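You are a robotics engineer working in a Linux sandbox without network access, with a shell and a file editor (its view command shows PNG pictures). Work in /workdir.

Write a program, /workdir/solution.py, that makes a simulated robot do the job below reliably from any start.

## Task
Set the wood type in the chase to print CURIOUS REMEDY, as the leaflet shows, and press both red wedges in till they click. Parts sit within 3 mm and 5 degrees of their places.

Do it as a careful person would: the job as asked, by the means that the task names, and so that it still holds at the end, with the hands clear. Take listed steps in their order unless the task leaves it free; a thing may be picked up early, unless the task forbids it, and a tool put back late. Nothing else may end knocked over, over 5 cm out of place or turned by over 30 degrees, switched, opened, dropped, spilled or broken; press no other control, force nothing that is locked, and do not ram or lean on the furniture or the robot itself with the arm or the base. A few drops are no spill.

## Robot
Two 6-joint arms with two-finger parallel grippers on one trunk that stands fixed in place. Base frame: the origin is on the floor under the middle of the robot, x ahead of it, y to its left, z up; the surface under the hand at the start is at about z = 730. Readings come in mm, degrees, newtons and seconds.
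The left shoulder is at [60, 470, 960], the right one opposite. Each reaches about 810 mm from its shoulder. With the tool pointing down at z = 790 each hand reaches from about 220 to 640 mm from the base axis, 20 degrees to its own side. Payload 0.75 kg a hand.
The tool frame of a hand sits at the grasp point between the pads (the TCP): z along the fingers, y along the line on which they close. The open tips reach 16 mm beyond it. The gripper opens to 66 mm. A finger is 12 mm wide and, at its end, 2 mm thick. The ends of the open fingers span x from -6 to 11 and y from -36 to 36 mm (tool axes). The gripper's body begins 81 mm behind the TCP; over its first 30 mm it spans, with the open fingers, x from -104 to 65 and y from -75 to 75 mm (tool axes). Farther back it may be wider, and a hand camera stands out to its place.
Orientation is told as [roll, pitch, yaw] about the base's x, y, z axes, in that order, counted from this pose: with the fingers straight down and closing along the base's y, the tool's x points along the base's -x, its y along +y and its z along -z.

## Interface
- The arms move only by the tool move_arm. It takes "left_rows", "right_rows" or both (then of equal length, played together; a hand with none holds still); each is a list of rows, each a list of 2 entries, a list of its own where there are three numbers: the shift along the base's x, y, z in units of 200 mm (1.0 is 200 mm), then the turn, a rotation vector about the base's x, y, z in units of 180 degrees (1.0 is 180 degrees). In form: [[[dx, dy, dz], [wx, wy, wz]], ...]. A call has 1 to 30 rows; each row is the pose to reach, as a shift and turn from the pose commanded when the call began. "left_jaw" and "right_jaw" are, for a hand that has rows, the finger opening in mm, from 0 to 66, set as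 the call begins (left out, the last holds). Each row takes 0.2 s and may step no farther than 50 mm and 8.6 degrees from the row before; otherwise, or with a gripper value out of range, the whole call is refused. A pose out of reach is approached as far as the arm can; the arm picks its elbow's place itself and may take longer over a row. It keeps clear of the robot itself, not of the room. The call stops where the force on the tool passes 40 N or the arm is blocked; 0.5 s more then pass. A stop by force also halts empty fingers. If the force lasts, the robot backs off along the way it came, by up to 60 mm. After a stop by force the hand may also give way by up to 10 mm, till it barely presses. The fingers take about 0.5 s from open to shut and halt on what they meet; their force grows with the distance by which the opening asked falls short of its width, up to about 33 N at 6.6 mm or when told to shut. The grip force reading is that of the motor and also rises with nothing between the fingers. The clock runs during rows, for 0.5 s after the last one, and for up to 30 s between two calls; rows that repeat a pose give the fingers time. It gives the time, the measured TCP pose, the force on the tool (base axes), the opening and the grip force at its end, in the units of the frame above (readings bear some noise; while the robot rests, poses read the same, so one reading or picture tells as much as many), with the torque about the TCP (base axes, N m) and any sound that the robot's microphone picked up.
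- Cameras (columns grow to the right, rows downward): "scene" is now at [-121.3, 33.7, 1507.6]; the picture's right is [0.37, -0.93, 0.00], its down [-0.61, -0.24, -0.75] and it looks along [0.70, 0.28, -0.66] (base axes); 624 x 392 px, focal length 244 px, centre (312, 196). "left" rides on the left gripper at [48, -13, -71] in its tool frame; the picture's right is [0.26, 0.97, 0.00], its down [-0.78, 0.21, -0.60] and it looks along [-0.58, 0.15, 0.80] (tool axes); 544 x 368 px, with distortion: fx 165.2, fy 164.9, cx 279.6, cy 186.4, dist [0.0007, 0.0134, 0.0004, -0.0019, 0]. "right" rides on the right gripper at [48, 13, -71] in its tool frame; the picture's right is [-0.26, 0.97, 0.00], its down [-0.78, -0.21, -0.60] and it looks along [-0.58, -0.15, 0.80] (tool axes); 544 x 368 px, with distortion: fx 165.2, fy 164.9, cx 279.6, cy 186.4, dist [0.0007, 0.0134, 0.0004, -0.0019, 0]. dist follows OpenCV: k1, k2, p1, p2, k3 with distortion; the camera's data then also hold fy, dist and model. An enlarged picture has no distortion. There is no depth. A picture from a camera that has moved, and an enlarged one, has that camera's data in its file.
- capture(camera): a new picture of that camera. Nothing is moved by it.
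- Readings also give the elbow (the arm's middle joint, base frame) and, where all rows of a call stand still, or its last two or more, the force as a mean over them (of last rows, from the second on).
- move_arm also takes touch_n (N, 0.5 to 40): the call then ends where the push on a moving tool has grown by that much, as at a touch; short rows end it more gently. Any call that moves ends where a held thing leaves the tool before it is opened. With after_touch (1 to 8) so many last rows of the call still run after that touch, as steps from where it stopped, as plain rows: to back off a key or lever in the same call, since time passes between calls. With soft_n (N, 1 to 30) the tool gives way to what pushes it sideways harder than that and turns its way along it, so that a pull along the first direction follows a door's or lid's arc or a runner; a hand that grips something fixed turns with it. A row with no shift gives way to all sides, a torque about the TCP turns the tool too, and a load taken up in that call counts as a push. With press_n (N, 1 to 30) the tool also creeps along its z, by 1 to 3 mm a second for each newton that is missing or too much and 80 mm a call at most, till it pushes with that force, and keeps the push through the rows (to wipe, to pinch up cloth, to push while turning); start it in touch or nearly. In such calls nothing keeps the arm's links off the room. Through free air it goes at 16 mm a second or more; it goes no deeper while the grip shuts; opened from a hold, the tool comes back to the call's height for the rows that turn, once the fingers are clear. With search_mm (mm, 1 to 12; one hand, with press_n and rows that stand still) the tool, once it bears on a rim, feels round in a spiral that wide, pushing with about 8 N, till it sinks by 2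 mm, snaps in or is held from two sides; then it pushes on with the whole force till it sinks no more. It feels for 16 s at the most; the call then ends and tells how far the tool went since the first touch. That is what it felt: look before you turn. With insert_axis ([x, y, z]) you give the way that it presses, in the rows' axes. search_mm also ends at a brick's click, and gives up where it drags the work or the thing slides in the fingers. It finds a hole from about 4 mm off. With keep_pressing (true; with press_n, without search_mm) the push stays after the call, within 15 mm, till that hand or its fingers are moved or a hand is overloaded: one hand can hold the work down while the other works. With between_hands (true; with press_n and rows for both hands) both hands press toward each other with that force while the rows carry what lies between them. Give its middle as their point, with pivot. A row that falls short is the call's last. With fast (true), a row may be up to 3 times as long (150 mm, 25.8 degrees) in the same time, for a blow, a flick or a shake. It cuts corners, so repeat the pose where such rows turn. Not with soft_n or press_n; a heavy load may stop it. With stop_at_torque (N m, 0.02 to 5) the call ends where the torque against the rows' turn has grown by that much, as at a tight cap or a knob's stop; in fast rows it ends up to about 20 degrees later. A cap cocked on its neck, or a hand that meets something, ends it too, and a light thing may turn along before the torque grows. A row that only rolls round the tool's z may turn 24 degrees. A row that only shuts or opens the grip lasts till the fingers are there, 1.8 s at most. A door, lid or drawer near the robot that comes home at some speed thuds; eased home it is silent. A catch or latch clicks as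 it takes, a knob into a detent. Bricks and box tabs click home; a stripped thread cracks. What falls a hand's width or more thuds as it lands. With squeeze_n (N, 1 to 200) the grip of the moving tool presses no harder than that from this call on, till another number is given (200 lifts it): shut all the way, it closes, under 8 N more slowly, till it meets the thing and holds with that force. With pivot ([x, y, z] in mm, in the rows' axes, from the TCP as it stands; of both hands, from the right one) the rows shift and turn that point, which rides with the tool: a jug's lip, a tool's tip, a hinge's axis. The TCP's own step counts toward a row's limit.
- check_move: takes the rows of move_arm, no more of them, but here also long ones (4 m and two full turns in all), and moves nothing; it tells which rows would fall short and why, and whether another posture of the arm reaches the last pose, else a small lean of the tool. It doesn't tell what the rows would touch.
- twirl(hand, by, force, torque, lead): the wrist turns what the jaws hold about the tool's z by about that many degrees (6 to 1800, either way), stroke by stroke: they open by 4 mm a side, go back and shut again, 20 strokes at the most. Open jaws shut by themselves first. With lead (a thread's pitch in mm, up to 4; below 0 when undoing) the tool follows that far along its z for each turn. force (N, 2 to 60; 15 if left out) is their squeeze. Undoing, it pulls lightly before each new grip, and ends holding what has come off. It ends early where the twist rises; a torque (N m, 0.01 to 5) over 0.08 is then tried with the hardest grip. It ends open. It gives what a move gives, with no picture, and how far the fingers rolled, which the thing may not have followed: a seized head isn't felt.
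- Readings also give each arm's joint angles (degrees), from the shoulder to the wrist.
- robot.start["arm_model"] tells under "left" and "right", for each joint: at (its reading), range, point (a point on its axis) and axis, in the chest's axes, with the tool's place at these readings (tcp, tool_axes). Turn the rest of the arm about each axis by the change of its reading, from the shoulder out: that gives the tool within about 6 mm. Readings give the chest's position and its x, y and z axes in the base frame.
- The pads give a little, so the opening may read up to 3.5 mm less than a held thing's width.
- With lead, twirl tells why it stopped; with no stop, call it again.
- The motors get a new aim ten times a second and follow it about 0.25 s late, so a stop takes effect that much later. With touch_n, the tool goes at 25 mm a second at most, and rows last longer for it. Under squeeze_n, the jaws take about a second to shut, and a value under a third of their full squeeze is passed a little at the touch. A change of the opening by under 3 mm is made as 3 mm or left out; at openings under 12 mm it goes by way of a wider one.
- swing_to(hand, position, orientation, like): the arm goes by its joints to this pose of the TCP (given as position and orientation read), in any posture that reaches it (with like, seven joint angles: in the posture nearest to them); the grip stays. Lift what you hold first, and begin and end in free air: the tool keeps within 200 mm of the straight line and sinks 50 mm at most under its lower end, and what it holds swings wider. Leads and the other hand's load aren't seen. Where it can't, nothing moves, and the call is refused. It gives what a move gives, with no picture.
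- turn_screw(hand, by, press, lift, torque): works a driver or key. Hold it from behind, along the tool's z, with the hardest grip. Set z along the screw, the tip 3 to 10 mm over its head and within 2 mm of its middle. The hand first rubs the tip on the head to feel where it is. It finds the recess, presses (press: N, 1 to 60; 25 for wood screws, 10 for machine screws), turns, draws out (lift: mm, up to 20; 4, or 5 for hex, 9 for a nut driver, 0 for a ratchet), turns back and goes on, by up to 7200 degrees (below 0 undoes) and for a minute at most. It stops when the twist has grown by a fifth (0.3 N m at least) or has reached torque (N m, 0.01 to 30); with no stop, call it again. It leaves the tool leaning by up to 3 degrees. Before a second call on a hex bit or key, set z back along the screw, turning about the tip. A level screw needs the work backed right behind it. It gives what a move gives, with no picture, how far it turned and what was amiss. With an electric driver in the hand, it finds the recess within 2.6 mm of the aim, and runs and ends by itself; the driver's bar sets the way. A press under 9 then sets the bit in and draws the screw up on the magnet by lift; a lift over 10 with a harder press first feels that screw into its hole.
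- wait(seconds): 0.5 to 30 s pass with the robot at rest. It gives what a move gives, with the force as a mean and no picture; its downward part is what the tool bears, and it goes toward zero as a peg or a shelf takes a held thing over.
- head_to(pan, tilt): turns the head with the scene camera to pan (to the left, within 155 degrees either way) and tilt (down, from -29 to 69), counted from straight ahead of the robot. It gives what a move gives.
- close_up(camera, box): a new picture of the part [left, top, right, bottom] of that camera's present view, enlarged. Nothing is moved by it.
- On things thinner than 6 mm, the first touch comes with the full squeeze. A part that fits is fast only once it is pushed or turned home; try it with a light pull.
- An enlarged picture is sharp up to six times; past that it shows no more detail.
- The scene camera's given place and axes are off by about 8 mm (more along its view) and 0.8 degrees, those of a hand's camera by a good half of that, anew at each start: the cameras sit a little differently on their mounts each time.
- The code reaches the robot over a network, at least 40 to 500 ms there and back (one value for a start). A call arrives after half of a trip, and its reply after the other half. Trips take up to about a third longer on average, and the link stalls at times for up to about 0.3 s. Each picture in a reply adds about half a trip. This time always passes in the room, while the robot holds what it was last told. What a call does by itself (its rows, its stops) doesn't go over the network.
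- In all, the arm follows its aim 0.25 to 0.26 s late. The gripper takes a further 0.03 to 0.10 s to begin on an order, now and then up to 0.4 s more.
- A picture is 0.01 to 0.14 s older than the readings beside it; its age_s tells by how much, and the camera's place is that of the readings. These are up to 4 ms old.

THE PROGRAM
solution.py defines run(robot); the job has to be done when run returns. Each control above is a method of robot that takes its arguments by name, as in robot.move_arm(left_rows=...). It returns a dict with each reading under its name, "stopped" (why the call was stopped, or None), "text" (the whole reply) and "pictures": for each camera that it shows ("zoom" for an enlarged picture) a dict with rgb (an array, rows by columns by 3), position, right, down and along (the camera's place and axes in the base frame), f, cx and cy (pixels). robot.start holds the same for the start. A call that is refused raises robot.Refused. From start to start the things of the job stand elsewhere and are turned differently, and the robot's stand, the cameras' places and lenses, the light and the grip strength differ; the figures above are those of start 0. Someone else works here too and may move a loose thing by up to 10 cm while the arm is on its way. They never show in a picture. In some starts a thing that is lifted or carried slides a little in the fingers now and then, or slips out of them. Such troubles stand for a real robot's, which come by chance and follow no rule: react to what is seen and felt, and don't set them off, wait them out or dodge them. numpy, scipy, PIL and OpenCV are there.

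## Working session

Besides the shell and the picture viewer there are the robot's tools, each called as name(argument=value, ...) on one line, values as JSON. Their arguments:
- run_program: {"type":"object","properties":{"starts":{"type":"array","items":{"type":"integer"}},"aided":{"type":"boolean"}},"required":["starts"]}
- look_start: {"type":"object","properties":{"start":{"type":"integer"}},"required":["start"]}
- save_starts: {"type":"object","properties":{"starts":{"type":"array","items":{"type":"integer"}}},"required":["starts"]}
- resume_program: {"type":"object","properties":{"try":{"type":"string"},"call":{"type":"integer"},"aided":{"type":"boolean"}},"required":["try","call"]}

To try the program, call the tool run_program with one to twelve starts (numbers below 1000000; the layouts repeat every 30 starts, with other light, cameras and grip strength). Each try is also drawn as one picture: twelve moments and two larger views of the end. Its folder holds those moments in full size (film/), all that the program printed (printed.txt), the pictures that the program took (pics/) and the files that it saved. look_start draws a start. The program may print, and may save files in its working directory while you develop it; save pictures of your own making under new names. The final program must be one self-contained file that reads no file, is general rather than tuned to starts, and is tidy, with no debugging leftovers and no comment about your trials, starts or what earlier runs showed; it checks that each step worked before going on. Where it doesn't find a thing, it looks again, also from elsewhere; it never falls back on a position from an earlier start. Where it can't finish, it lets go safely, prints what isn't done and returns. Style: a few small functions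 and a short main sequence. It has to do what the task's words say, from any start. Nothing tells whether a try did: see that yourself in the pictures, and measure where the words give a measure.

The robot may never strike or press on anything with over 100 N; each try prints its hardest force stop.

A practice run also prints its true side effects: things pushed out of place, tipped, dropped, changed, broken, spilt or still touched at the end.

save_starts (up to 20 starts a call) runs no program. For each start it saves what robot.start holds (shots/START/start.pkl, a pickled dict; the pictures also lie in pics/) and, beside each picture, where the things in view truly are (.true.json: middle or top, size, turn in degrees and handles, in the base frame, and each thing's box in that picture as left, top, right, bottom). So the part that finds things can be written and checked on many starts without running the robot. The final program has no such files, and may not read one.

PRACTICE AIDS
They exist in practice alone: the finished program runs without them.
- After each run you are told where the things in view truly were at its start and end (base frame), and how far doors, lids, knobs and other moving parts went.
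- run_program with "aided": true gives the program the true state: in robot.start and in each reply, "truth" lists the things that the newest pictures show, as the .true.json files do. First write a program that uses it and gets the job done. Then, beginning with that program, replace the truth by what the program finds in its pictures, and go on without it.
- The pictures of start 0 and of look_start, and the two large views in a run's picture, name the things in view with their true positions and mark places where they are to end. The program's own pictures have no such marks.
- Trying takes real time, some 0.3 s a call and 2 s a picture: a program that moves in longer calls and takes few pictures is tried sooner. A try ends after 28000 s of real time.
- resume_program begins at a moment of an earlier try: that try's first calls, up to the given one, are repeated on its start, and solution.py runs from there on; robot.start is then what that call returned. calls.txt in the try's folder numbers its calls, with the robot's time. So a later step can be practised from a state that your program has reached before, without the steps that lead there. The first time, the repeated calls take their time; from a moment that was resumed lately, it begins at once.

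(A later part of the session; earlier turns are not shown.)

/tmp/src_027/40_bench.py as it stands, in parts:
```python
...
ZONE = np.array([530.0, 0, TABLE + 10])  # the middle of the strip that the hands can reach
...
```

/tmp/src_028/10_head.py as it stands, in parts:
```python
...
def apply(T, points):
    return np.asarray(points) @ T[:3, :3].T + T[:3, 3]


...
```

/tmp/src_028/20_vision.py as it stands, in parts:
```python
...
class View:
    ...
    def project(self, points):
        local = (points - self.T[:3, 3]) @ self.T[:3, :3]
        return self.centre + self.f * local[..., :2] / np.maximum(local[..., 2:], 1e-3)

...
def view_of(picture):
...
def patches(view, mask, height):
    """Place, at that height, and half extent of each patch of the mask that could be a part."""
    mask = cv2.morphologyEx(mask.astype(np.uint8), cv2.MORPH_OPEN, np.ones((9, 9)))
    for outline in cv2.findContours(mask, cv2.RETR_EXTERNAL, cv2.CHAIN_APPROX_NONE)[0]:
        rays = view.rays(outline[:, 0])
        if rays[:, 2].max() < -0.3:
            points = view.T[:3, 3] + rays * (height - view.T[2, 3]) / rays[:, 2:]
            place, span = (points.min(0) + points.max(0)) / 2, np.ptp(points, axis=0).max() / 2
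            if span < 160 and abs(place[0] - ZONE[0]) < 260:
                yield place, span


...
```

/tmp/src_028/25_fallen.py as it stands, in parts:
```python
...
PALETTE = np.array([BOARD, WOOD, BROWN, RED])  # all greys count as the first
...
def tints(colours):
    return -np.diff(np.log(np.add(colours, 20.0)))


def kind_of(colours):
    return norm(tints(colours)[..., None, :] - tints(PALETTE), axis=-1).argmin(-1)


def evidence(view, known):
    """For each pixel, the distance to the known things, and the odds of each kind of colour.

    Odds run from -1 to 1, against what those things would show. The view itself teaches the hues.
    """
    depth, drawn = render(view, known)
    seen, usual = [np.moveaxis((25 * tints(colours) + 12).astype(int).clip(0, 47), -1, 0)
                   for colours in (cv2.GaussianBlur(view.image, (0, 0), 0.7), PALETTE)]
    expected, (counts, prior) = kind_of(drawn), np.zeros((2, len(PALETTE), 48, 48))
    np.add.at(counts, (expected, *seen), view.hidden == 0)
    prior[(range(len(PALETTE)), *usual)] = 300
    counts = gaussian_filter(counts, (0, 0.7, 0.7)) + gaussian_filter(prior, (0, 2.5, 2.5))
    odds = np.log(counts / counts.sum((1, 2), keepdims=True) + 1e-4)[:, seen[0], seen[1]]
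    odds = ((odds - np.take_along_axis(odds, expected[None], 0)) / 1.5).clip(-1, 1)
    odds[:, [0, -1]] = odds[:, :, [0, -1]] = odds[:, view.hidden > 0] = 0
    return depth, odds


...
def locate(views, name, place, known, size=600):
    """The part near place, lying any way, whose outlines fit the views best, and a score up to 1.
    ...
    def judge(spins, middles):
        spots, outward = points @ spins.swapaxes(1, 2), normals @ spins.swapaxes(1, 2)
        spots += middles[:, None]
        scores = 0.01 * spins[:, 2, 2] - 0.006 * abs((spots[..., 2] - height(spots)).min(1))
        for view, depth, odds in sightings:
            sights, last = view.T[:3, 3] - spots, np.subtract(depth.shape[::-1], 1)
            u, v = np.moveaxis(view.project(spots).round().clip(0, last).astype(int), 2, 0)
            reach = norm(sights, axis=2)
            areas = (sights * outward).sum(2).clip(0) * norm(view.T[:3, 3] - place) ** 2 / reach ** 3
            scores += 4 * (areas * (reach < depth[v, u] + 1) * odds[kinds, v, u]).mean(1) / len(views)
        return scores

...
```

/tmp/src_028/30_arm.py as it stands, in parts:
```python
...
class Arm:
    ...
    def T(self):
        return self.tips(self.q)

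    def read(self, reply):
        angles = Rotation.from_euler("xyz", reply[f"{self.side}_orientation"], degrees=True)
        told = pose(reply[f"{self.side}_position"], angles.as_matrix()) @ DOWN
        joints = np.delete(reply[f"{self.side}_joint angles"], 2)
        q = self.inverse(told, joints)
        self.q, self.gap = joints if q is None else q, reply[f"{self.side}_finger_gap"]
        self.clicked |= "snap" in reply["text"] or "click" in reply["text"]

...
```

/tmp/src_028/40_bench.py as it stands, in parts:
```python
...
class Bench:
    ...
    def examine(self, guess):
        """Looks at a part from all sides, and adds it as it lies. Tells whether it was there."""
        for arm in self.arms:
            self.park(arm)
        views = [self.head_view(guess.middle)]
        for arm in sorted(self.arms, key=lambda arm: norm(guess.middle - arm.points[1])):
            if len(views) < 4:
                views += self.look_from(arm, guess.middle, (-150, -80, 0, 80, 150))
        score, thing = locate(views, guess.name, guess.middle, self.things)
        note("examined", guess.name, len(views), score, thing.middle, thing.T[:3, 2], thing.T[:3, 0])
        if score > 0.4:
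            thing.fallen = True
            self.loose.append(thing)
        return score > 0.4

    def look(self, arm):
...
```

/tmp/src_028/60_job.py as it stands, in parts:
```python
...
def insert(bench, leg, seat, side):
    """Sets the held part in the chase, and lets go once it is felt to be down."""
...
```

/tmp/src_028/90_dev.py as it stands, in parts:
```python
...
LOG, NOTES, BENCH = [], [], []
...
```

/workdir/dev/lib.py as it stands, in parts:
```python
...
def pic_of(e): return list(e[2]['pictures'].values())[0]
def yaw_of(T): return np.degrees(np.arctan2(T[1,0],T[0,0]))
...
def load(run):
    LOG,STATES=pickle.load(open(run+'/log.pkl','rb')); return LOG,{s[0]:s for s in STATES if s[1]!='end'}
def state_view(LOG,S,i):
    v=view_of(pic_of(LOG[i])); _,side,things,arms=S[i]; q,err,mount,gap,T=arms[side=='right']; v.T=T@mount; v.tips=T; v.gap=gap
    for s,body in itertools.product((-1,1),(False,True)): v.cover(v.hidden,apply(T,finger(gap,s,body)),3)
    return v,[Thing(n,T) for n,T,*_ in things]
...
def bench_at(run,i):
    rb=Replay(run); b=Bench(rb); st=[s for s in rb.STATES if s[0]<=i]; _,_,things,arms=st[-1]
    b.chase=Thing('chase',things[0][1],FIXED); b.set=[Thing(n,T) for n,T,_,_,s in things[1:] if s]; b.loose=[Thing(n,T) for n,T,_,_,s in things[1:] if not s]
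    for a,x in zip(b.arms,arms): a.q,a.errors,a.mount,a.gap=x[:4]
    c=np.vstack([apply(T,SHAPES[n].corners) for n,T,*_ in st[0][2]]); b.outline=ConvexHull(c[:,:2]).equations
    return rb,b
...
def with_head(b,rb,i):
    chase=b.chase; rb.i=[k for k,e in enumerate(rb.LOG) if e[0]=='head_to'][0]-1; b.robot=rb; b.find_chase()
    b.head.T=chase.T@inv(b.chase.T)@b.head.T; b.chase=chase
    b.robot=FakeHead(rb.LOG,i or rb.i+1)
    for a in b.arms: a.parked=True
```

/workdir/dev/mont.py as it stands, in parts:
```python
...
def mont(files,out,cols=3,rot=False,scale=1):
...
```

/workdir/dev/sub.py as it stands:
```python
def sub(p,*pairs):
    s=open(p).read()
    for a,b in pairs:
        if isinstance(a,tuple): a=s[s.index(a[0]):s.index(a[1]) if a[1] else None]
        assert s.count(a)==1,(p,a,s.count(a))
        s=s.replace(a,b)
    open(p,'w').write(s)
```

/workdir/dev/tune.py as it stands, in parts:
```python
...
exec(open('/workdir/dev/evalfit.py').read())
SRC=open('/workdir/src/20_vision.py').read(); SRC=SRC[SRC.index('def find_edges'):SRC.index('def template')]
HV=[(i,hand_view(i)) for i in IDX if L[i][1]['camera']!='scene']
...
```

```bash
cd /workdir; cat dev/story.sh; cut -c1-220 runs/028_start44/notes.txt | head -50; echo ------; cut -c1-220 runs/028_start47/notes.txt | head -50
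```

```text
#!/bin/sh
# story.sh run [from] [to]: the notes without the routine lines
awk -v a=${2:-0} -v b=${3:-9999} '$1>=a && $1<=b' runs/$1/notes.txt | grep -v " gone? \| near \| lifted \| down \| wiggled\| missing \[\]" | sed 's/  */ /g; s/ type block//; s/ block//; s/(left hand): //; s/the commanded pose.*//' | cut -c1-170
  17 missing []
  20 calibrated [ 1.2  0.1  3.6 -1.2 -0.8  0.8  1.3  0.3  0.5 -2.9  0.8 -1.9 -0.  -0.  -0.   0.3  0.1 -0.3]
  23 calibrated [-14.9   2.7  -6.5   0.8  -0.4  -0.4   0.6  -0.8   0.2  -1.8  -1.1  -1.3   0.2   0.    0.   -0.1  -0.3   0.2]
  23 LEG bar left 3.07 [613.4 197.2 741. ] -> [483.5 192.3 746.9] [ 0.  -0.4 -0.9]
  26 find bar 181 0.94
  27 down [-0.1  1.5 -1.2  0.7  0.3 -0. ]
  28 lifted 18.80 [ 0.   1.5 -1.2  0.7  0.  -0. ]
  30 DROP bar [16.2 -1.7 38.8]
  30 MISHAP dropped on purpose
  37 gone? cog 1.33 [ 0.   0.   0.   0.  -0.   0.7]
  37 gone? wedge 1.28 [-0.  -0.  -0.  -0.   0.   0.2]
  37 gone? U 1.28 [-0.1 -0.   0.   0.  -0.   0. ]
  37 gone? C 1.27 [ 0.1 -0.2  0.   0.  -0.   0.6]
  37 gone? D 1.28 [-0.2  0.1 -0.   0.   0.  -0.3]
  37 gone? U 1.27 [-0.   0.   0.   0.  -0.  -0.5]
  37 gone? star 1.25 [ 0.  0.  0.  0. -0.  0.]
  37 gone? E 1.26 [-0.1  0.1  0.   0.   0.  -0. ]
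  37 gone? R 1.25 [-0.   0.  -0.   0.   0.  -0.3]
  37 gone? S 1.23 [-0.  -0.   0.   0.  -0.   0.3]
  37 gone? O 1.24 [-0.   0.2  0.   0.   0.  -0.4]
  37 gone? M 1.23 [ 0.3 -0.2  0.   0.   0.  -0.2]
  37 gone? Y 1.21 [-0.1  0.   0.   0.  -0.   0.1]
  37 gone? R 1.22 [ 0.1 -0.1  0.  -0.  -0.  -0.3]
  37 gone? I 1.19 [ 0.1 -0.   0.  -0.   0.   0.4]
  37 gone? wedge 1.20 [ 0.2 -0.2 -0.   0.   0.  -0. ]
  38 gone? bar -0.03 [0. 0. 0. 0. 0. 0.]
  38 gone? E 1.12 [ 0.1 -0.1  0.  -0.   0.  -0.2]
  48 guess bar 0.12 [496.1  89.6 766.7]
  48 guess bar 0.55 [470.8 150.6 801.6]
  60 examined bar 6 0.09 [495.7 189.3 767.8] [1.  0.1 0.1] [-0.1 -0.   1. ]
  60 guess bar 0.73 [494.7 189.4 768.3]
  74 examined bar 6 0.04 [497.  190.6 765.2] [ 1.   0.1 -0. ] [-0. -0. -1.]
  74 guess bar 0.73 [495.5 190.8 767.6]
  88 examined bar 6 0.05 [497.1 189.3 765.2] [-1.  -0.1  0.1] [0.1 0.  1. ]
  95 guess bar 0.01 [515.8 232.3 775. ]
 103 survey []
 103 truth [('spacing bar', (511.0, 189.0, 763.0), 0)]
 103 missing ['bar']
 103 MISHAP the bar was not found
 109 gone? cog 1.33 [ 0.2  0.2  0.   0.  -0.  -0.3]
 109 gone? wedge 1.28 [ 0.4 -0.5  0.  -0.   0.   0.5]
 109 gone? U 1.28 [ 0.1  0.5  0.   0.  -0.   0.1]
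 109 gone? C 1.29 [ 0.3 -0.   0.  -0.  -0.   0.2]
 109 gone? D 1.28 [ 0.3  0.3  0.   0.   0.  -0.4]
 109 gone? U 1.28 [ 0.3  0.1  0.   0.  -0.  -0. ]
 109 gone? star 1.28 [-0.  -0.3 -0.   0.  -0.  -0.3]
 109 gone? E 1.26 [ 0.3  0.4  0.   0.   0.  -0.1]
 109 gone? R 1.25 [ 0.2  0.1  0.   0.   0.  -0.4]
 109 gone? S 1.23 [ 0.3 -0.2  0.   0.  -0.   0.3]
 109 gone? O 1.24 [ 0.3  0.2  0.   0.   0.  -0.6]
------
  17 missing []
  21 calibrated [ 4.  10.1 -1.1 -0.1  0.2 -0.5 -0.8  0.3 -0.4  0.8 -0.1  1.6 -0.1  0.   0.   0.1  0.1  0.2]
  24 calibrated [-2.7  6.6 -5.3  0.5 -0.1 -0.4  0.7 -0.2 -0.3 -1.7 -0.8 -1.6  0.   0.1  0.  -0.  -0.1  0.2]
  24 LEG bar left 3.07 [629.5 203.3 739.6] -> [499.8 196.8 745.5] [ 0.  -0.4 -0.9]
  27 find bar 231 1.00
  28 down [ 0.8 -0.1  1.7  0.3 -0.5 -0.3]
  31 lifted 18.80 [ 0.  -0.2  0.4  0.1 -0.   0. ]
  33 DROP bar [ 7.  -2.4 38.6]
  33 MISHAP dropped on purpose
  40 gone? wedge 1.29 [-0.4  0.1 -0.  -0.  -0.  -0. ]
  40 gone? cog 1.27 [ 0.1  0.   0.  -0.  -0.   0.2]
  40 gone? C 1.25 [ 0.2  0.   0.  -0.  -0.   1. ]
  40 gone? U 1.20 [ 0.  -0.   0.   0.  -0.   0.4]
  40 gone? D 1.24 [-0.2  0.2 -0.   0.   0.  -0.2]
  40 gone? star 1.21 [ 0.   0.   0.   0.  -0.   0.5]
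  40 gone? U 1.23 [-0.   0.   0.   0.  -0.  -0.2]
  40 gone? R 1.20 [-0.  -0.  -0.   0.   0.  -0.1]
  40 gone? M 1.21 [ 0.  -0.1  0.   0.   0.  -0.1]
  40 gone? E 1.20 [-0.1  0.1 -0.   0.  -0.   0.1]
  40 gone? O 1.21 [-0.2  0.2 -0.   0.   0.  -0.1]
  40 gone? S 1.18 [ 0.2 -0.1  0.  -0.  -0.   0.4]
  41 gone? bar -0.02 [0. 0. 0. 0. 0. 0.]
  41 gone? wedge 1.17 [ 0.2 -0.3 -0.   0.  -0.   0.1]
  41 gone? R 1.17 [ 0.1 -0.1  0.  -0.   0.  -0.1]
  41 gone? I 1.15 [0.4 0.  0.  0.  0.  0.3]
  41 gone? Y 1.16 [ 0.2 -0.3  0.   0.  -0.   0.2]
  41 gone? E 1.12 [ 0.2 -0.1  0.  -0.   0.  -0.1]
  52 guess bar 0.88 [495.3 194.5 770.2]
  64 examined bar 6 0.41 [502.  195.2 760.4] [ 1. -0. -0.] [ 0. -0.  1.]
  64 survey [('bar', 5, [502.0, 195.0, 760.0], 92, 0.0)]
  64 truth [('spacing bar', (501.0, 190.0, 758.0), 3)]
  64 missing []
  64 MISHAP the bar cannot be gripped where it lies
  71 gone? wedge 1.29 [-0.4  0.1 -0.  -0.  -0.   0. ]
  71 gone? cog 1.29 [ 0.  -0.2  0.  -0.  -0.   0.2]
  71 gone? C 1.25 [ 0.2  0.3  0.  -0.  -0.   0.8]
  71 gone? U 1.21 [0.8 0.4 0.  0.  0.  0.2]
  71 gone? D 1.24 [-0.2  0.2 -0.   0.   0.  -0.2]
  71 gone? star 1.20 [-0.1 -0.2 -0.   0.  -0.   0.1]
  71 gone? U 1.23 [ 0.2 -0.1  0.   0.  -0.  -0.3]
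  71 gone? R 1.21 [-0.  0. -0.  0.  0. -0.]
  71 gone? M 1.20 [0.1 0.4 0.  0.  0.  0.1]
  71 gone? E 1.20 [-0.1  0.2 -0.   0.  -0.   0.1]
  71 gone? O 1.20 [-0.2  0.2 -0.   0.   0.  -0. ]
  71 gone? S 1.18 [ 0.3 -0.1  0.   0.  -0.   0.4]
  71 gone? wedge 1.17 [ 0.2 -0.3 -0.   0.  -0.   0. ]
  71 gone? R 1.17 [ 0.2 -0.1  0.  -0.   0.  -0. ]
  71 gone? I 1.18 [0.4 0.  0.  0.  0.  0.5]
  71 gone? Y 1.14 [ 0.1 -0.2  0.  -0.  -0.   0.5]
  71 gone? E 1.13 [ 0.1 -0.1  0.  -0.   0.  -0.1]
```

```bash
cd /workdir && grep -v "gone?" runs/028_start55/notes.txt | tail -42 | cut -c1-220; grep -c DROP runs/028_*/notes.txt; tail -qn1 runs/028_*/notes.txt
```

```text
 293 truth [('letter r block', (350.0, 100.0, 742.0), 180), ('letter r block', (522.0, 171.0, 759.0), 0)]
 293 missing []
 293 MISHAP the R cannot be gripped where it lies
 311 guess R 0.23 [494.7 111.1 792.2]
 311 guess R 0.28 [496.6 138.8 792.1]
 311 guess R 0.03 [479.3  67.9 775.1]
 311 guess R 0.10 [494.7 102.6 794.1]
 311 guess R 0.35 [498.  138.7 792.1]
 311 guess R 0.06 [411.2  82.1 770.6]
 311 guess R 0.08 [411.6  81.8 770. ]
 311 guess R 0.17 [409.1 298.8 771.1]
 311 guess R 0.08 [409.8 299.2 772.3]
 311 guess R 0.18 [409.3 298.7 772.1]
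 311 guess R 0.00 [409.5 300.2 769.8]
 311 guess R 0.38 [334.5 102.1 762.6]
 311 guess R 0.40 [332.8 105.5 761.4]
 311 guess R 0.89 [721.1  84.2 763.8]
 312 examined R 1 0.77 [721.3 111.4 764.5] [0.7 0.1 0.7] [-0.5  0.7  0.5]
 312 survey [('R', 0, [721.0, 111.0, 765.0], 45, 0.0)]
 312 truth [('letter r block', (350.0, 100.0, 742.0), 180), ('letter r block', (522.0, 171.0, 759.0), 0)]
 312 missing []
 312 MISHAP the R cannot be gripped where it lies
 329 guess R 0.36 [497.6 139.7 792.6]
 329 guess R 0.26 [498.2 115.  790.8]
 329 guess R 0.11 [496.7 106.9 789.1]
 329 guess R 0.10 [436.9  88.6 741.9]
 329 guess R 0.05 [413.8  78.4 771.4]
 329 guess R 0.18 [409.6 298.6 772. ]
 329 guess R 0.16 [409.5 299.3 771.8]
 329 guess R 0.08 [409.7 298.8 772. ]
 329 guess R 0.01 [409.7 300.1 769. ]
 329 guess R 0.02 [409.4 298.9 771.8]
 329 guess R 0.37 [329.1 104.4 766.1]
 329 guess R 0.41 [333.9 105.9 759. ]
 329 guess R 0.81 [722.3  63.9 763.8]
 330 examined R 1 0.76 [722.3  65.8 763.9] [0.7 0.  0.7] [ 0.4 -0.9 -0.3]
 330 survey [('R', 0, [722.0, 66.0, 764.0], 45, 0.0)]
 330 truth [('letter r block', (350.0, 100.0, 742.0), 180), ('letter r block', (522.0, 171.0, 759.0), 0)]
 330 missing []
 330 MISHAP the R cannot be gripped where it lies
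 330 END the R cannot be gripped where it lies
cpu 329
runs/028_start44/notes.txt:1
runs/028_start45/notes.txt:4
runs/028_start46/notes.txt:7
runs/028_start47/notes.txt:1
runs/028_start49/notes.txt:8
runs/028_start52/notes.txt:5
runs/028_start53/notes.txt:3
runs/028_start55/notes.txt:3
cpu 430
cpu 583
cpu 696
cpu 234
cpu 426
cpu 404
cpu 477
cpu 329
```

```bash
cd /workdir && cat dev/views.py; cat dev/mont.py; dev/story.sh 028_start55 195 260 | head -50; python3 - <<'E'
import pickle
for r,a,b in (('028_start44',48,75),('028_start47',52,64)):
    L,S=pickle.load(open('runs/%s/log.pkl'%r,'rb'))
    print([(i,L[i][1]['camera']) for i in range(a,b+1) if L[i][0]=='close_up'])
E
```

```text
# views.py run name i j k ... : hand pictures at those calls, with the named part's model drawn as it was thought to lie after each
exec(open('/workdir/dev/lib.py').read())
run,name=sys.argv[1],sys.argv[2]; LOG,S=load('runs/'+run); ims=[]
for i in map(int,sys.argv[3:]):
    if i in S and S[i][1]!='head':
        v,things=state_view(LOG,S,i); j=min([k for k in S if k>i],default=i)
        im=v.image.clip(0,255).astype('u1')[:,:,::-1].copy()
        for n,T,_,_,isset in S[i][2]:
            if n==name and not isset:
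                t=Thing(n,T)
                for u,ink in zip(v.project(apply(T,t.shape.surface)),t.shape.inked): cv2.circle(im,tuple(np.clip(u,-9999,9999).astype(int)),0,(255,0,255) if ink else (0,255,0),-1)
    else: im=cv2.resize(pic_of(LOG[i])['rgb'][:,:,::-1],(544,371))
    cv2.putText(im,str(i),(5,20),0,.7,(0,255,255),2); ims.append(im)
mont(ims,'/tmp/m.png',3)
import sys,cv2,numpy as np
def mont(files,out,cols=3,rot=False,scale=1):
    ims=[cv2.imread(f) if isinstance(f,str) else f for f in files]
    if rot: ims=[cv2.rotate(i,cv2.ROTATE_180) for i in ims]
    if scale!=1: ims=[cv2.resize(i,None,fx=scale,fy=scale,interpolation=cv2.INTER_CUBIC if scale>1 else cv2.INTER_AREA) for i in ims]
    H=max(i.shape[0] for i in ims); W=max(i.shape[1] for i in ims)
    rows=-(-len(ims)//cols)
    m=np.zeros((rows*H,cols*W,3),np.uint8)
    for k,i in enumerate(ims):
        i=i.copy()
        if isinstance(files[k],str): cv2.putText(i,files[k].split('/')[-1][:-4],(3,14),0,0.5,(0,255,255),1)
        m[k//cols*H:k//cols*H+i.shape[0],k%cols*W:k%cols*W+i.shape[1]]=i
    cv2.imwrite(out,m)
if __name__=='__main__':
    mont(sys.argv[5:],sys.argv[1],int(sys.argv[2]),int(sys.argv[3]),float(sys.argv[4]))
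 197 grip [-0.1 -0.3 -1. -0.2 -0.1 -0.1] 0.80
 199 home [ 0.7 -0.5 0.2 -0.8 0.7 1.5]
 201 left [ 0.3 0.7 0.5 0.3 0.2 -0.1] 0.87 True
 201 LEG S left 2.18 [442.7 -44. 743.2] -> [515.3 270.6 749.1] [ 0.1 -0.4 -0.9]
 204 find S 155 0.93
 209 grip [ 0. 1. 0.1 1.3 -0.2 0.2] 0.73
 211 home [ 1. 4.5 -0.3 -0.5 0.8 2.2]
 214 left [ 0.6 3.2 1.6 -0.3 -0.5 2.6] 0.83 True
 214 LEG R right 4.32 [520.9 -43.7 743.2] -> [440. 25. 743.2] [ 0. 0.3 -1. ]
 219 find R 173 0.92
 224 put [-2.1 -1.9 -0.7 -0.6 0.4 0.3]
 226 stands [-1. -1.3 0. 0. -0. 0.2] 0.94
 226 LEG R left 0.40 [439. 23.7 743.2] -> [458.8 106.5 749.1] [ 0. -0.1 -1. ]
 231 find R 143 0.98
 235 DROP R [-13.1 -18.2 38.9]
 235 MISHAP dropped on purpose
 254 guess R 0.30 [497.8 138.5 790.6]
 254 guess R 0.20 [491.8 110.9 791.1]
 254 guess R 0.31 [496.2 139.2 788.5]
 254 guess R 0.11 [498.8 108.7 789.6]
 254 guess R 0.09 [411.6 81.6 770. ]
 254 guess R 0.06 [411.1 81.7 770.4]
 254 guess R 0.18 [409. 297.4 772.3]
 254 guess R 0.07 [409.8 298.3 771.4]
 254 guess R 0.16 [409.6 299.3 772.1]
 254 guess R 0.00 [410.4 299.1 772.7]
 254 guess R 0.37 [331.7 101.9 761.5]
 254 guess R 0.41 [332. 105.3 760.7]
 254 guess R 0.81 [722.9 64.2 763.5]
 255 examined R 1 0.78 [722.5 82.7 763.7] [ 0.7 -0. 0.7] [-0.4 -0.9 0.4]
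 255 survey [('R', 0, [723.0, 83.0, 764.0], 45, 0.0)]
 255 truth [('letter r', (350.0, 100.0, 742.0), 180), ('letter r block', (522.0, 171.0, 759.0), 0)]
 255 MISHAP the R cannot be gripped where it lies
[(48, 'scene'), (49, 'scene'), (52, 'left'), (54, 'left'), (56, 'left'), (58, 'left'), (60, 'left'), (63, 'scene'), (66, 'left'), (68, 'left'), (70, 'left'), (72, 'left'), (74, 'left')]
[(52, 'scene'), (53, 'scene'), (56, 'left'), (58, 'left'), (60, 'left'), (62, 'left'), (64, 'left')]
```

```bash
cd /workdir && python3 - <<'E'
exec(open('/workdir/dev/lib.py').read())
ims=[]
for r,ii in (('028_start44',(63,66,68,70,72,74)),('028_start47',(53,56,58,60,62,64))):
    L,S=load('runs/'+r)
    for i in ii: ims.append(cv2.resize(pic_of(L[i])['rgb'][:,:,::-1],(448,305)))
L,S=load('runs/028_start55')
for i in (240,241,242,243,244,245,246,247):
    if L[i][0]=='close_up': print(i,L[i][1])
ims.append(cv2.resize(cv2.imread(sorted(glob.glob('runs/028_start55/film/*'))[-1]),(448,305)))
ims+= [cv2.resize(pic_of(L[i])['rgb'][:,:,::-1],(448,305)) for i in (241,242)]
mont(ims,'/tmp/m.png',3)
E
ls runs/028_start55/film
```

```text
240 {'camera': 'scene', 'box': [250, 176, 375, 254]}
241 {'camera': 'scene', 'box': [191, 175, 316, 254]}
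242 {'camera': 'scene', 'box': [132, 175, 257, 253]}
243 {'camera': 'scene', 'box': [184, 140, 309, 218]}
244 {'camera': 'scene', 'box': [221, 214, 346, 292]}
245 {'camera': 'scene', 'box': [386, 216, 510, 294]}
246 {'camera': 'scene', 'box': [301, 215, 426, 293]}
247 {'camera': 'scene', 'box': [216, 214, 341, 293]}
00_0s.png
01_21s.png
02_82s.png
03_110s.png
04_145s.png
05_185s.png
06_234s.png
07_292s.png
08_365s.png
09_461s.png
10_581s.png
11_707s.png
```

View /tmp/m.png

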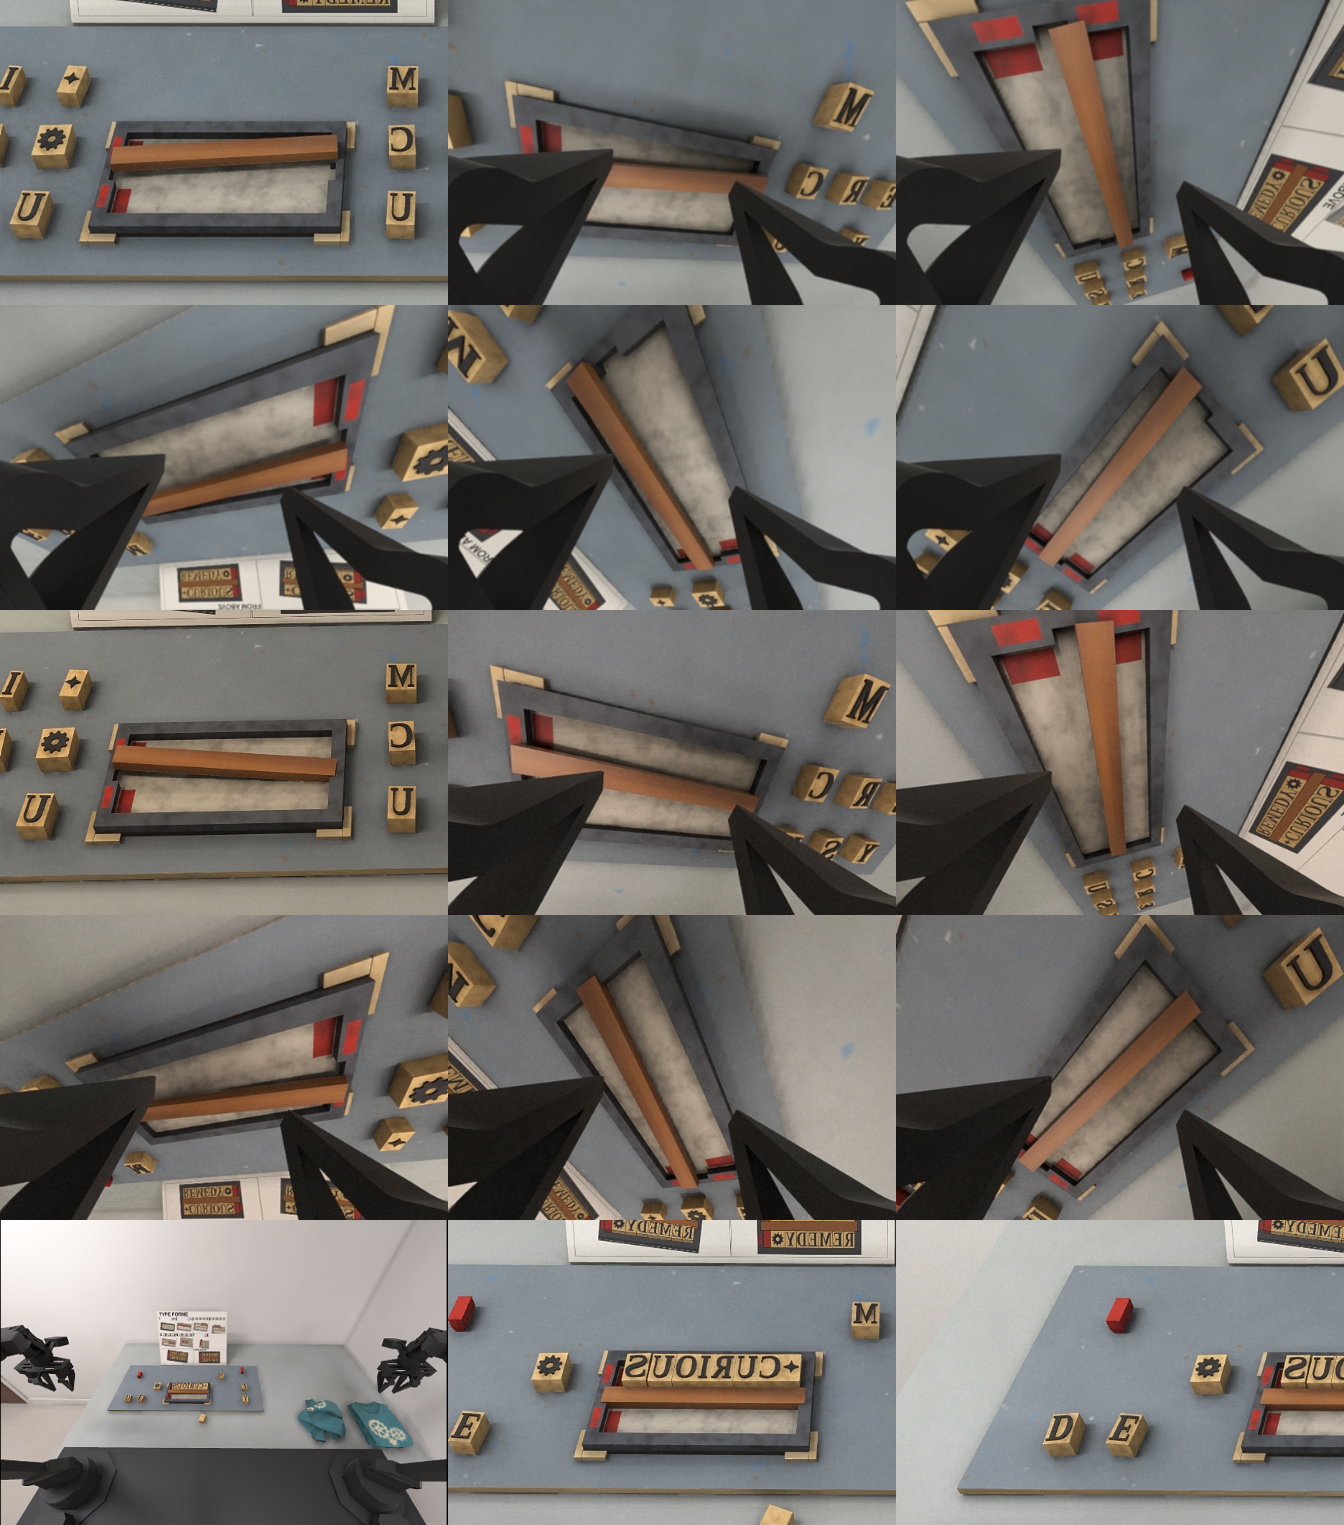

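```bash
cd /workdir && cat > dev/exam.py <<'E'
exec(open('/workdir/dev/lib.py').read())
def case(run, ii, name):
    rb,b=bench_at('runs/'+run,ii[-1]); LOG,S=load('runs/'+run); with_head(b,rb,0)
    b.loose=[t for t in b.loose if t.name!=name or t.T[2,3]<b.level+1 and t.T[2,2]>.999]
    views=[]
    for i in ii:
        if LOG[i][1]['camera']=='scene':
            v=view_of(pic_of(LOG[i])); v.T=b.head.T
        else: v=state_view(LOG,S,i)[0]
        views.append(v)
    return b,views
def show(b,views,t,size=(448,305)):
    ims=[]
    for v in views:
        kind=kind_of(t.shape.solids[0][1]); d,odds=evidence(v,b.things)
        im=v.image.clip(0,255).astype('u1')[:,:,::-1].copy()
        ev=np.dstack([(127+127*odds[kind]).astype('u1')]*3)
        for u,ink in zip(v.project(apply(t.T,t.shape.surface)),t.shape.inked):
            for m in (im,ev): cv2.circle(m,tuple(np.clip(u,-9999,9999).astype(int)),0,(255,0,255) if ink else (0,255,0),-1)
        ims+=[cv2.resize(im,size),cv2.resize(ev,size)]
    return ims
if __name__=='__main__':
    ims=[]
    b,views=case('028_start44',(63,66,68,70,72,74),'bar')
    sc,t=locate(views,'bar',np.array([494.7,189.4,768]),b.things); print(sc,t.middle,t.T[:3,2])
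    ims+=show(b,views[:4],t)
    b,views=case('028_start55',(244,246,247),'R')
    for v in views:
        sc,t=locate([v],'R',np.array([333,104,760.]),b.things); print(sc,t.middle,t.T[:3,2])
        if v is not views[1]: ims+=show(b,[v],t)
    mont(ims,'/tmp/m.png',4)
E
python3 dev/exam.py
```

```text
0.03605998877707914 [497.23 190.51 765.05] [-1.   -0.06  0.02]
1.056401248453573 [334.69 105.97 756.49] [ 0.03 -0.01 -1.  ]
0.009992780366048516 [334.79 113.23 754.07] [-0.02 -0.03  1.  ]
1.0325915375329666 [335.17 106.06 756.09] [ 0.04  0.01 -1.  ]
```

View /tmp/m.png

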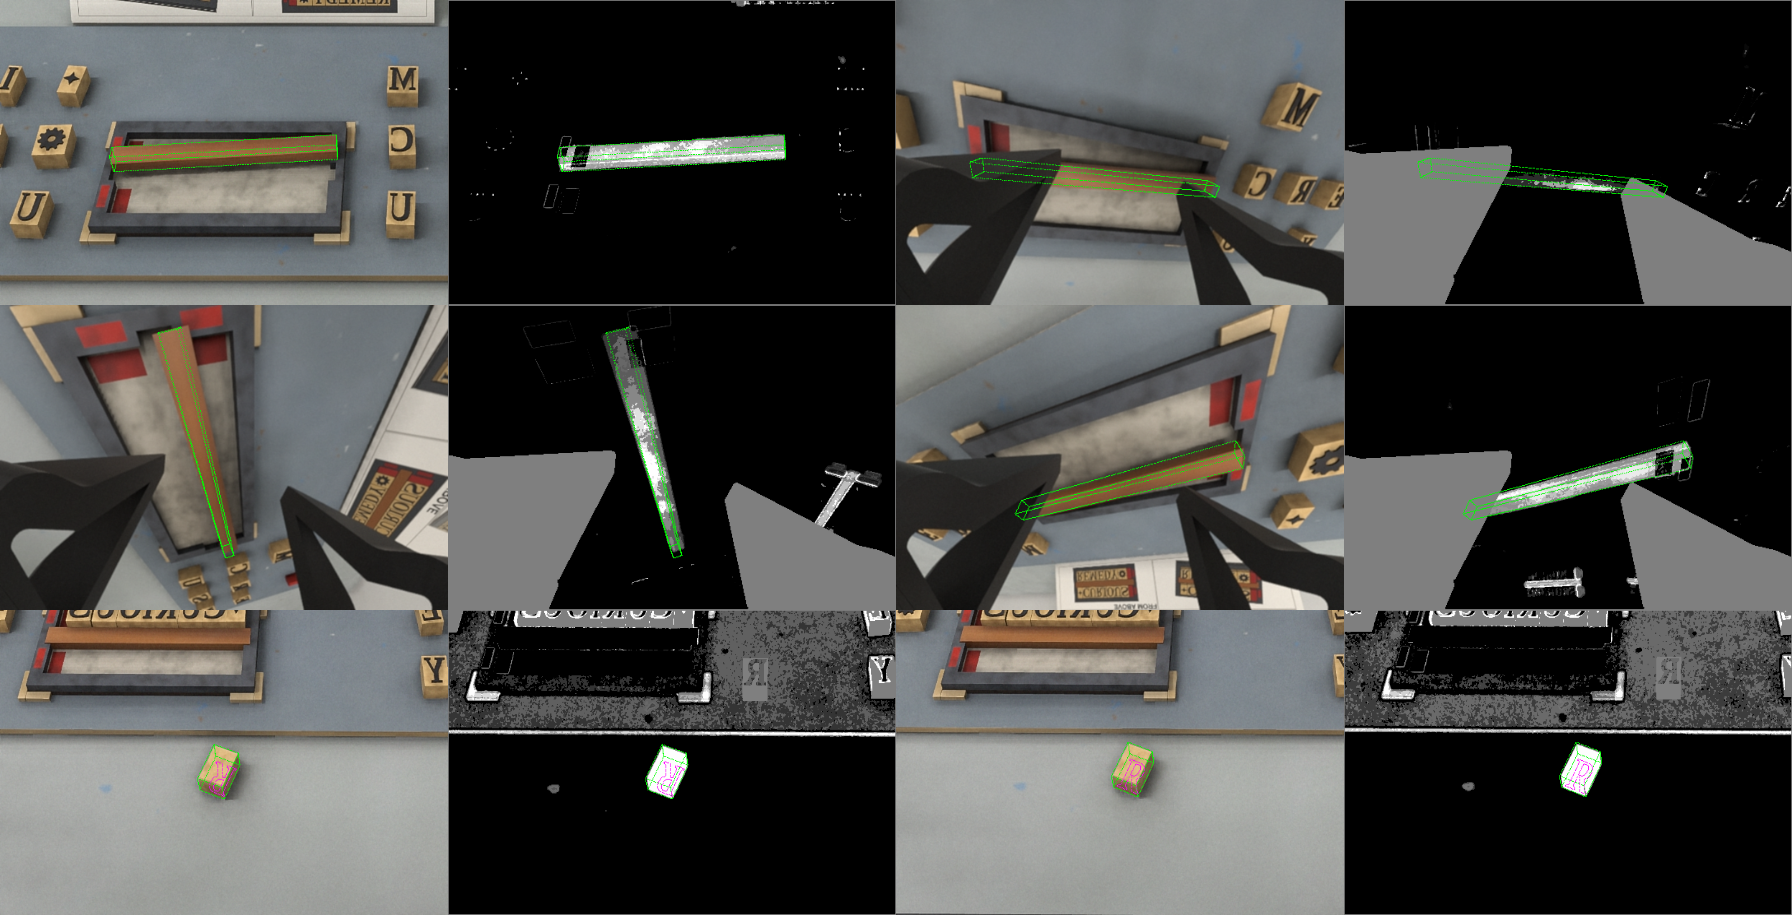

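```bash
cd /workdir && cat > /tmp/t4.py <<'E'
__name__='x'
exec(open('/workdir/dev/exam.py').read())
b,views=case('028_start55',(240,241,242,243,244,245,246,247,248,249,250,251,252,253,254),'R')
b.loose=[t for t in b.loose if t.name!='R']
ims=[]
for k,v in enumerate(views):
    for place,span in patches(v,evidence(v,b.things)[1][1]>0.3,b.level+20):
        if place[0]<380:
            print(k,place,span,[round(locate([v],'R',place,b.things,n)[0],2) for n in (200,200,600)])
            ims+=show(b,[v],locate([v],'R',place,b.things,200)[1])
mont(ims,'/tmp/m.png',4)
E
python3 /tmp/t4.py
```

```text
0 [345.88 102.4  763.2 ] 15.09644220279845 [np.float64(0.4), np.float64(0.41), np.float64(0.41)]
1 [346.13 102.3  763.2 ] 14.548194429031952 [np.float64(0.37), np.float64(0.37), np.float64(0.38)]
4 [330.84 105.1  763.2 ] 24.102579308039537 [np.float64(1.06), np.float64(1.05), np.float64(1.06)]
7 [331.15 105.27 763.2 ] 24.259673754398932 [np.float64(1.04), np.float64(1.03), np.float64(1.04)]
```

View /tmp/m.png

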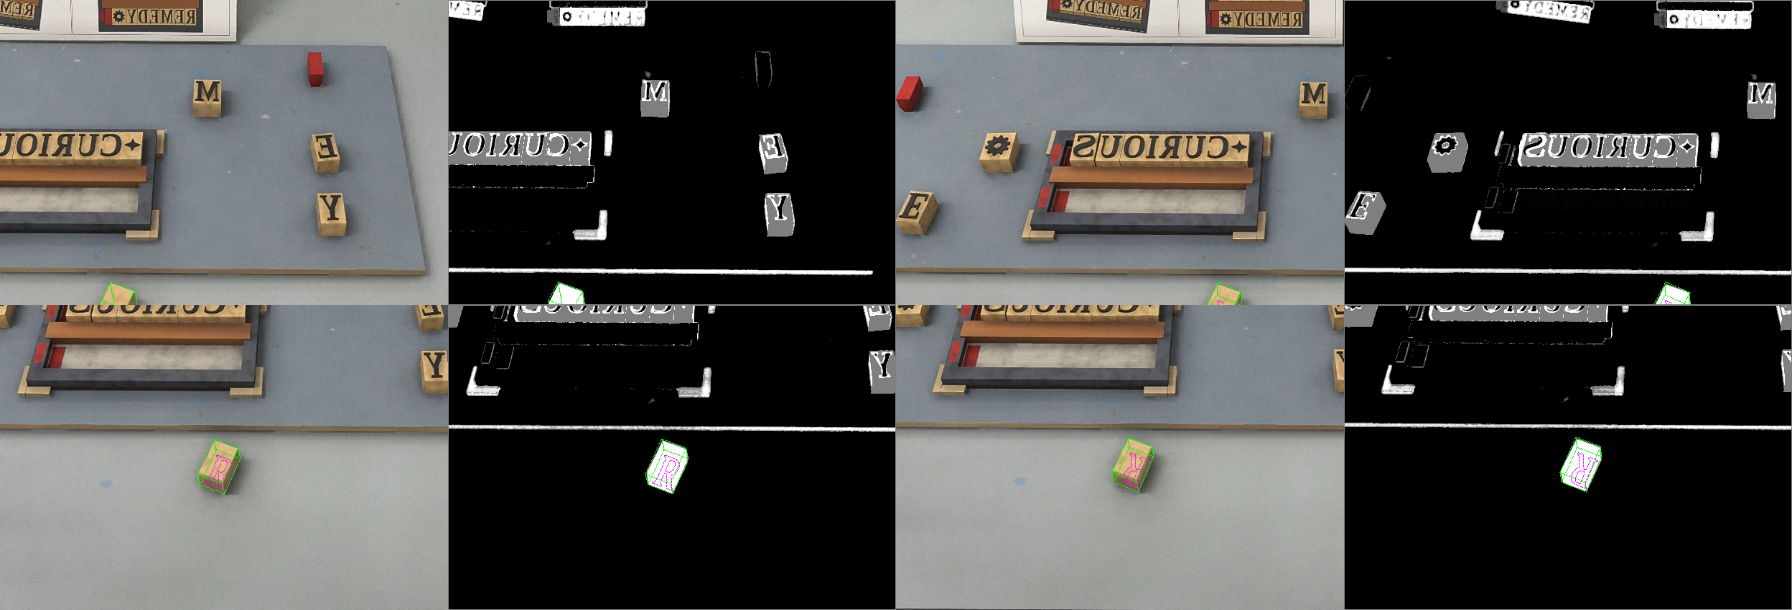

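```bash
cd /workdir && python3 - <<'E'
import sys; sys.path.insert(0,'dev')
from sub import sub
sub('src/20_vision.py',("if span < 160 and abs(place[0] - ZONE[0]) < 260:","if span < 160 and -260 < place[0] - ZONE[0] < 165:"))
sub('src/25_fallen.py',
("""    seen, usual = [np.moveaxis((25 * tints(colours) + 12).astype(int).clip(0, 47), -1, 0)
                   for colours in (cv2.GaussianBlur(view.image, (0, 0), 0.7), PALETTE)]
""","""    image = cv2.GaussianBlur(view.image, (0, 0), 0.7)
    seen, usual = [np.moveaxis((25 * tints(colours) + 12).astype(int).clip(0, 47), -1, 0)
                   for colours in (image, PALETTE)]
"""),
("""    np.add.at(counts, (expected, *seen), view.hidden == 0)
""","""    np.add.at(counts, (expected, *seen), (view.hidden == 0) & (kind_of(image) < expected + 2))
"""))
sub('src/40_bench.py',
("""        if score > 0.4:
            thing.fallen = True
            self.loose.append(thing)
        return score > 0.4
""","""        thing.fallen = score > 0.4 and len(views) > 1
        if thing.fallen:
            self.loose.append(thing)
        return thing.fallen
"""))
E
cat > /tmp/t4.py <<'E'
__name__='x'
exec(open('/workdir/dev/exam.py').read())
ims=[]
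for run,ii,p in (('028_start44',(63,66,68,70,72,74),[494.7,189.4,768]),('028_start47',(53,56,58,60,62,64),[495.3,194.5,770.2])):
    b,views=case(run,ii,'bar'); b.loose=[t for t in b.loose if t.name!='bar']
    print(b.chase.T[:3,3])
    for k in range(3):
        sc,t=locate(views,'bar',np.array(p),b.things); print(sc,t.middle,t.T[:3,2],yaw_of(t.T))
    ims+=show(b,views[:4],t)
mont(ims,'/tmp/m.png',4)
E
python3 /tmp/t4.py
```

```text
[483.54 192.33 740.98]
0.2592616995513176 [497.1  191.52 765.46] [-1.   -0.06  0.03] -153.8774016537646
0.25727337609164497 [497.17 191.56 765.3 ] [-1.   -0.05  0.04] -151.48700155270768
0.2611096608438953 [497.14 191.52 765.34] [-1.   -0.05  0.03] -151.668933782981
[499.78 196.82 739.58]
0.5875435036367214 [502.29 195.34 760.4 ] [-1.    0.04  0.03] 119.49588336774848
0.5824353320303148 [503.25 195.11 759.16] [-0.99  0.04  0.1 ] 151.6884517901473
0.582958248346687 [502.18 195.23 760.52] [ 1.   -0.04 -0.04] 130.2889934805666
```

View /tmp/m.png

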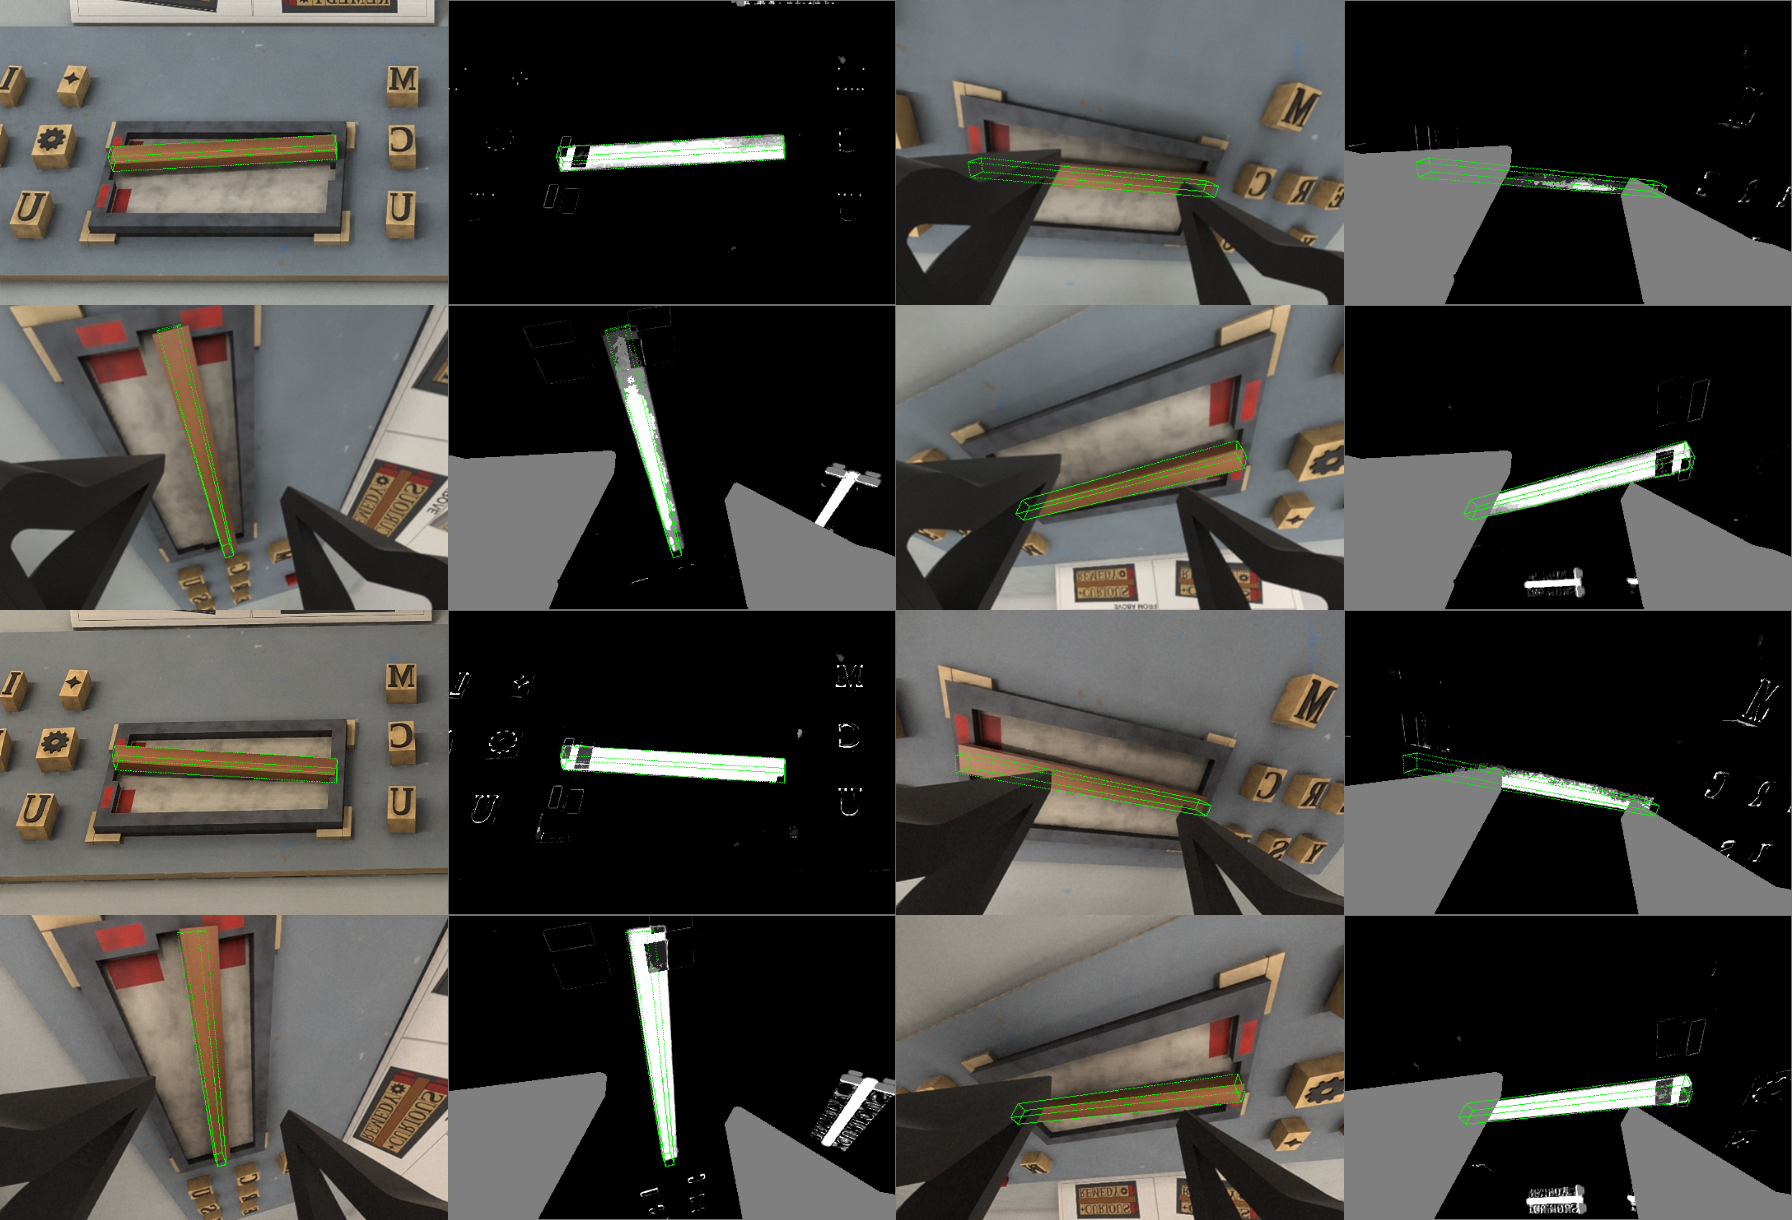

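```bash
cd /workdir && python3 - <<'E'
import sys; sys.path.insert(0,'dev')
from sub import sub
sub('src/25_fallen.py',
("""    image = cv2.GaussianBlur(view.image, (0, 0), 0.7)
    seen, usual = [np.moveaxis((25 * tints(colours) + 12).astype(int).clip(0, 47), -1, 0)
                   for colours in (image, PALETTE)]
""","""    seen, usual = [np.moveaxis((25 * tints(colours) + 12).astype(int).clip(0, 47), -1, 0)
                   for colours in (cv2.GaussianBlur(view.image, (0, 0), 0.7), PALETTE)]
"""),
("""    np.add.at(counts, (expected, *seen), (view.hidden == 0) & (kind_of(image) < expected + 2))
""","""    too_red = (expected == 0) & (seen[0] > usual[0, 1])  # for a grey
    np.add.at(counts, (expected, *seen), (view.hidden == 0) & ~too_red)
"""),
("""        scores = 0.01 * spins[:, 2, 2] - 0.006 * abs((spots[..., 2] - height(spots)).min(1))
""","""        scores = (0.5 if name == "bar" else 0.01) * (spins[:, 2, 2] - 1)  # upright is likelier
        scores -= 0.006 * abs((spots[..., 2] - height(spots)).min(1))  # it must rest on something
"""))
E
python3 /tmp/t4.py
```

```text
[483.54 192.33 740.98]
0.9364122889828818 [498.27 191.06 765.86] [0.01 0.03 1.  ] -176.69192441999735
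0.9381798021127357 [498.51 191.23 765.54] [0.01 0.02 1.  ] -176.63846730558987
0.9369469001864125 [498.46 191.15 765.64] [0.01 0.03 1.  ] -176.58803829933055
[499.78 196.82 739.58]
0.9182074672920698 [504.45 196.64 759.64] [-0.16 -0.04  0.99] -2.723043140240837
0.9190215965002034 [504.55 196.35 759.38] [-0.12 -0.05  0.99] 177.3831115660202
0.9150321863304258 [504.69 196.42 759.3 ] [-0.09 -0.05  0.99] -2.4466928798420198
```

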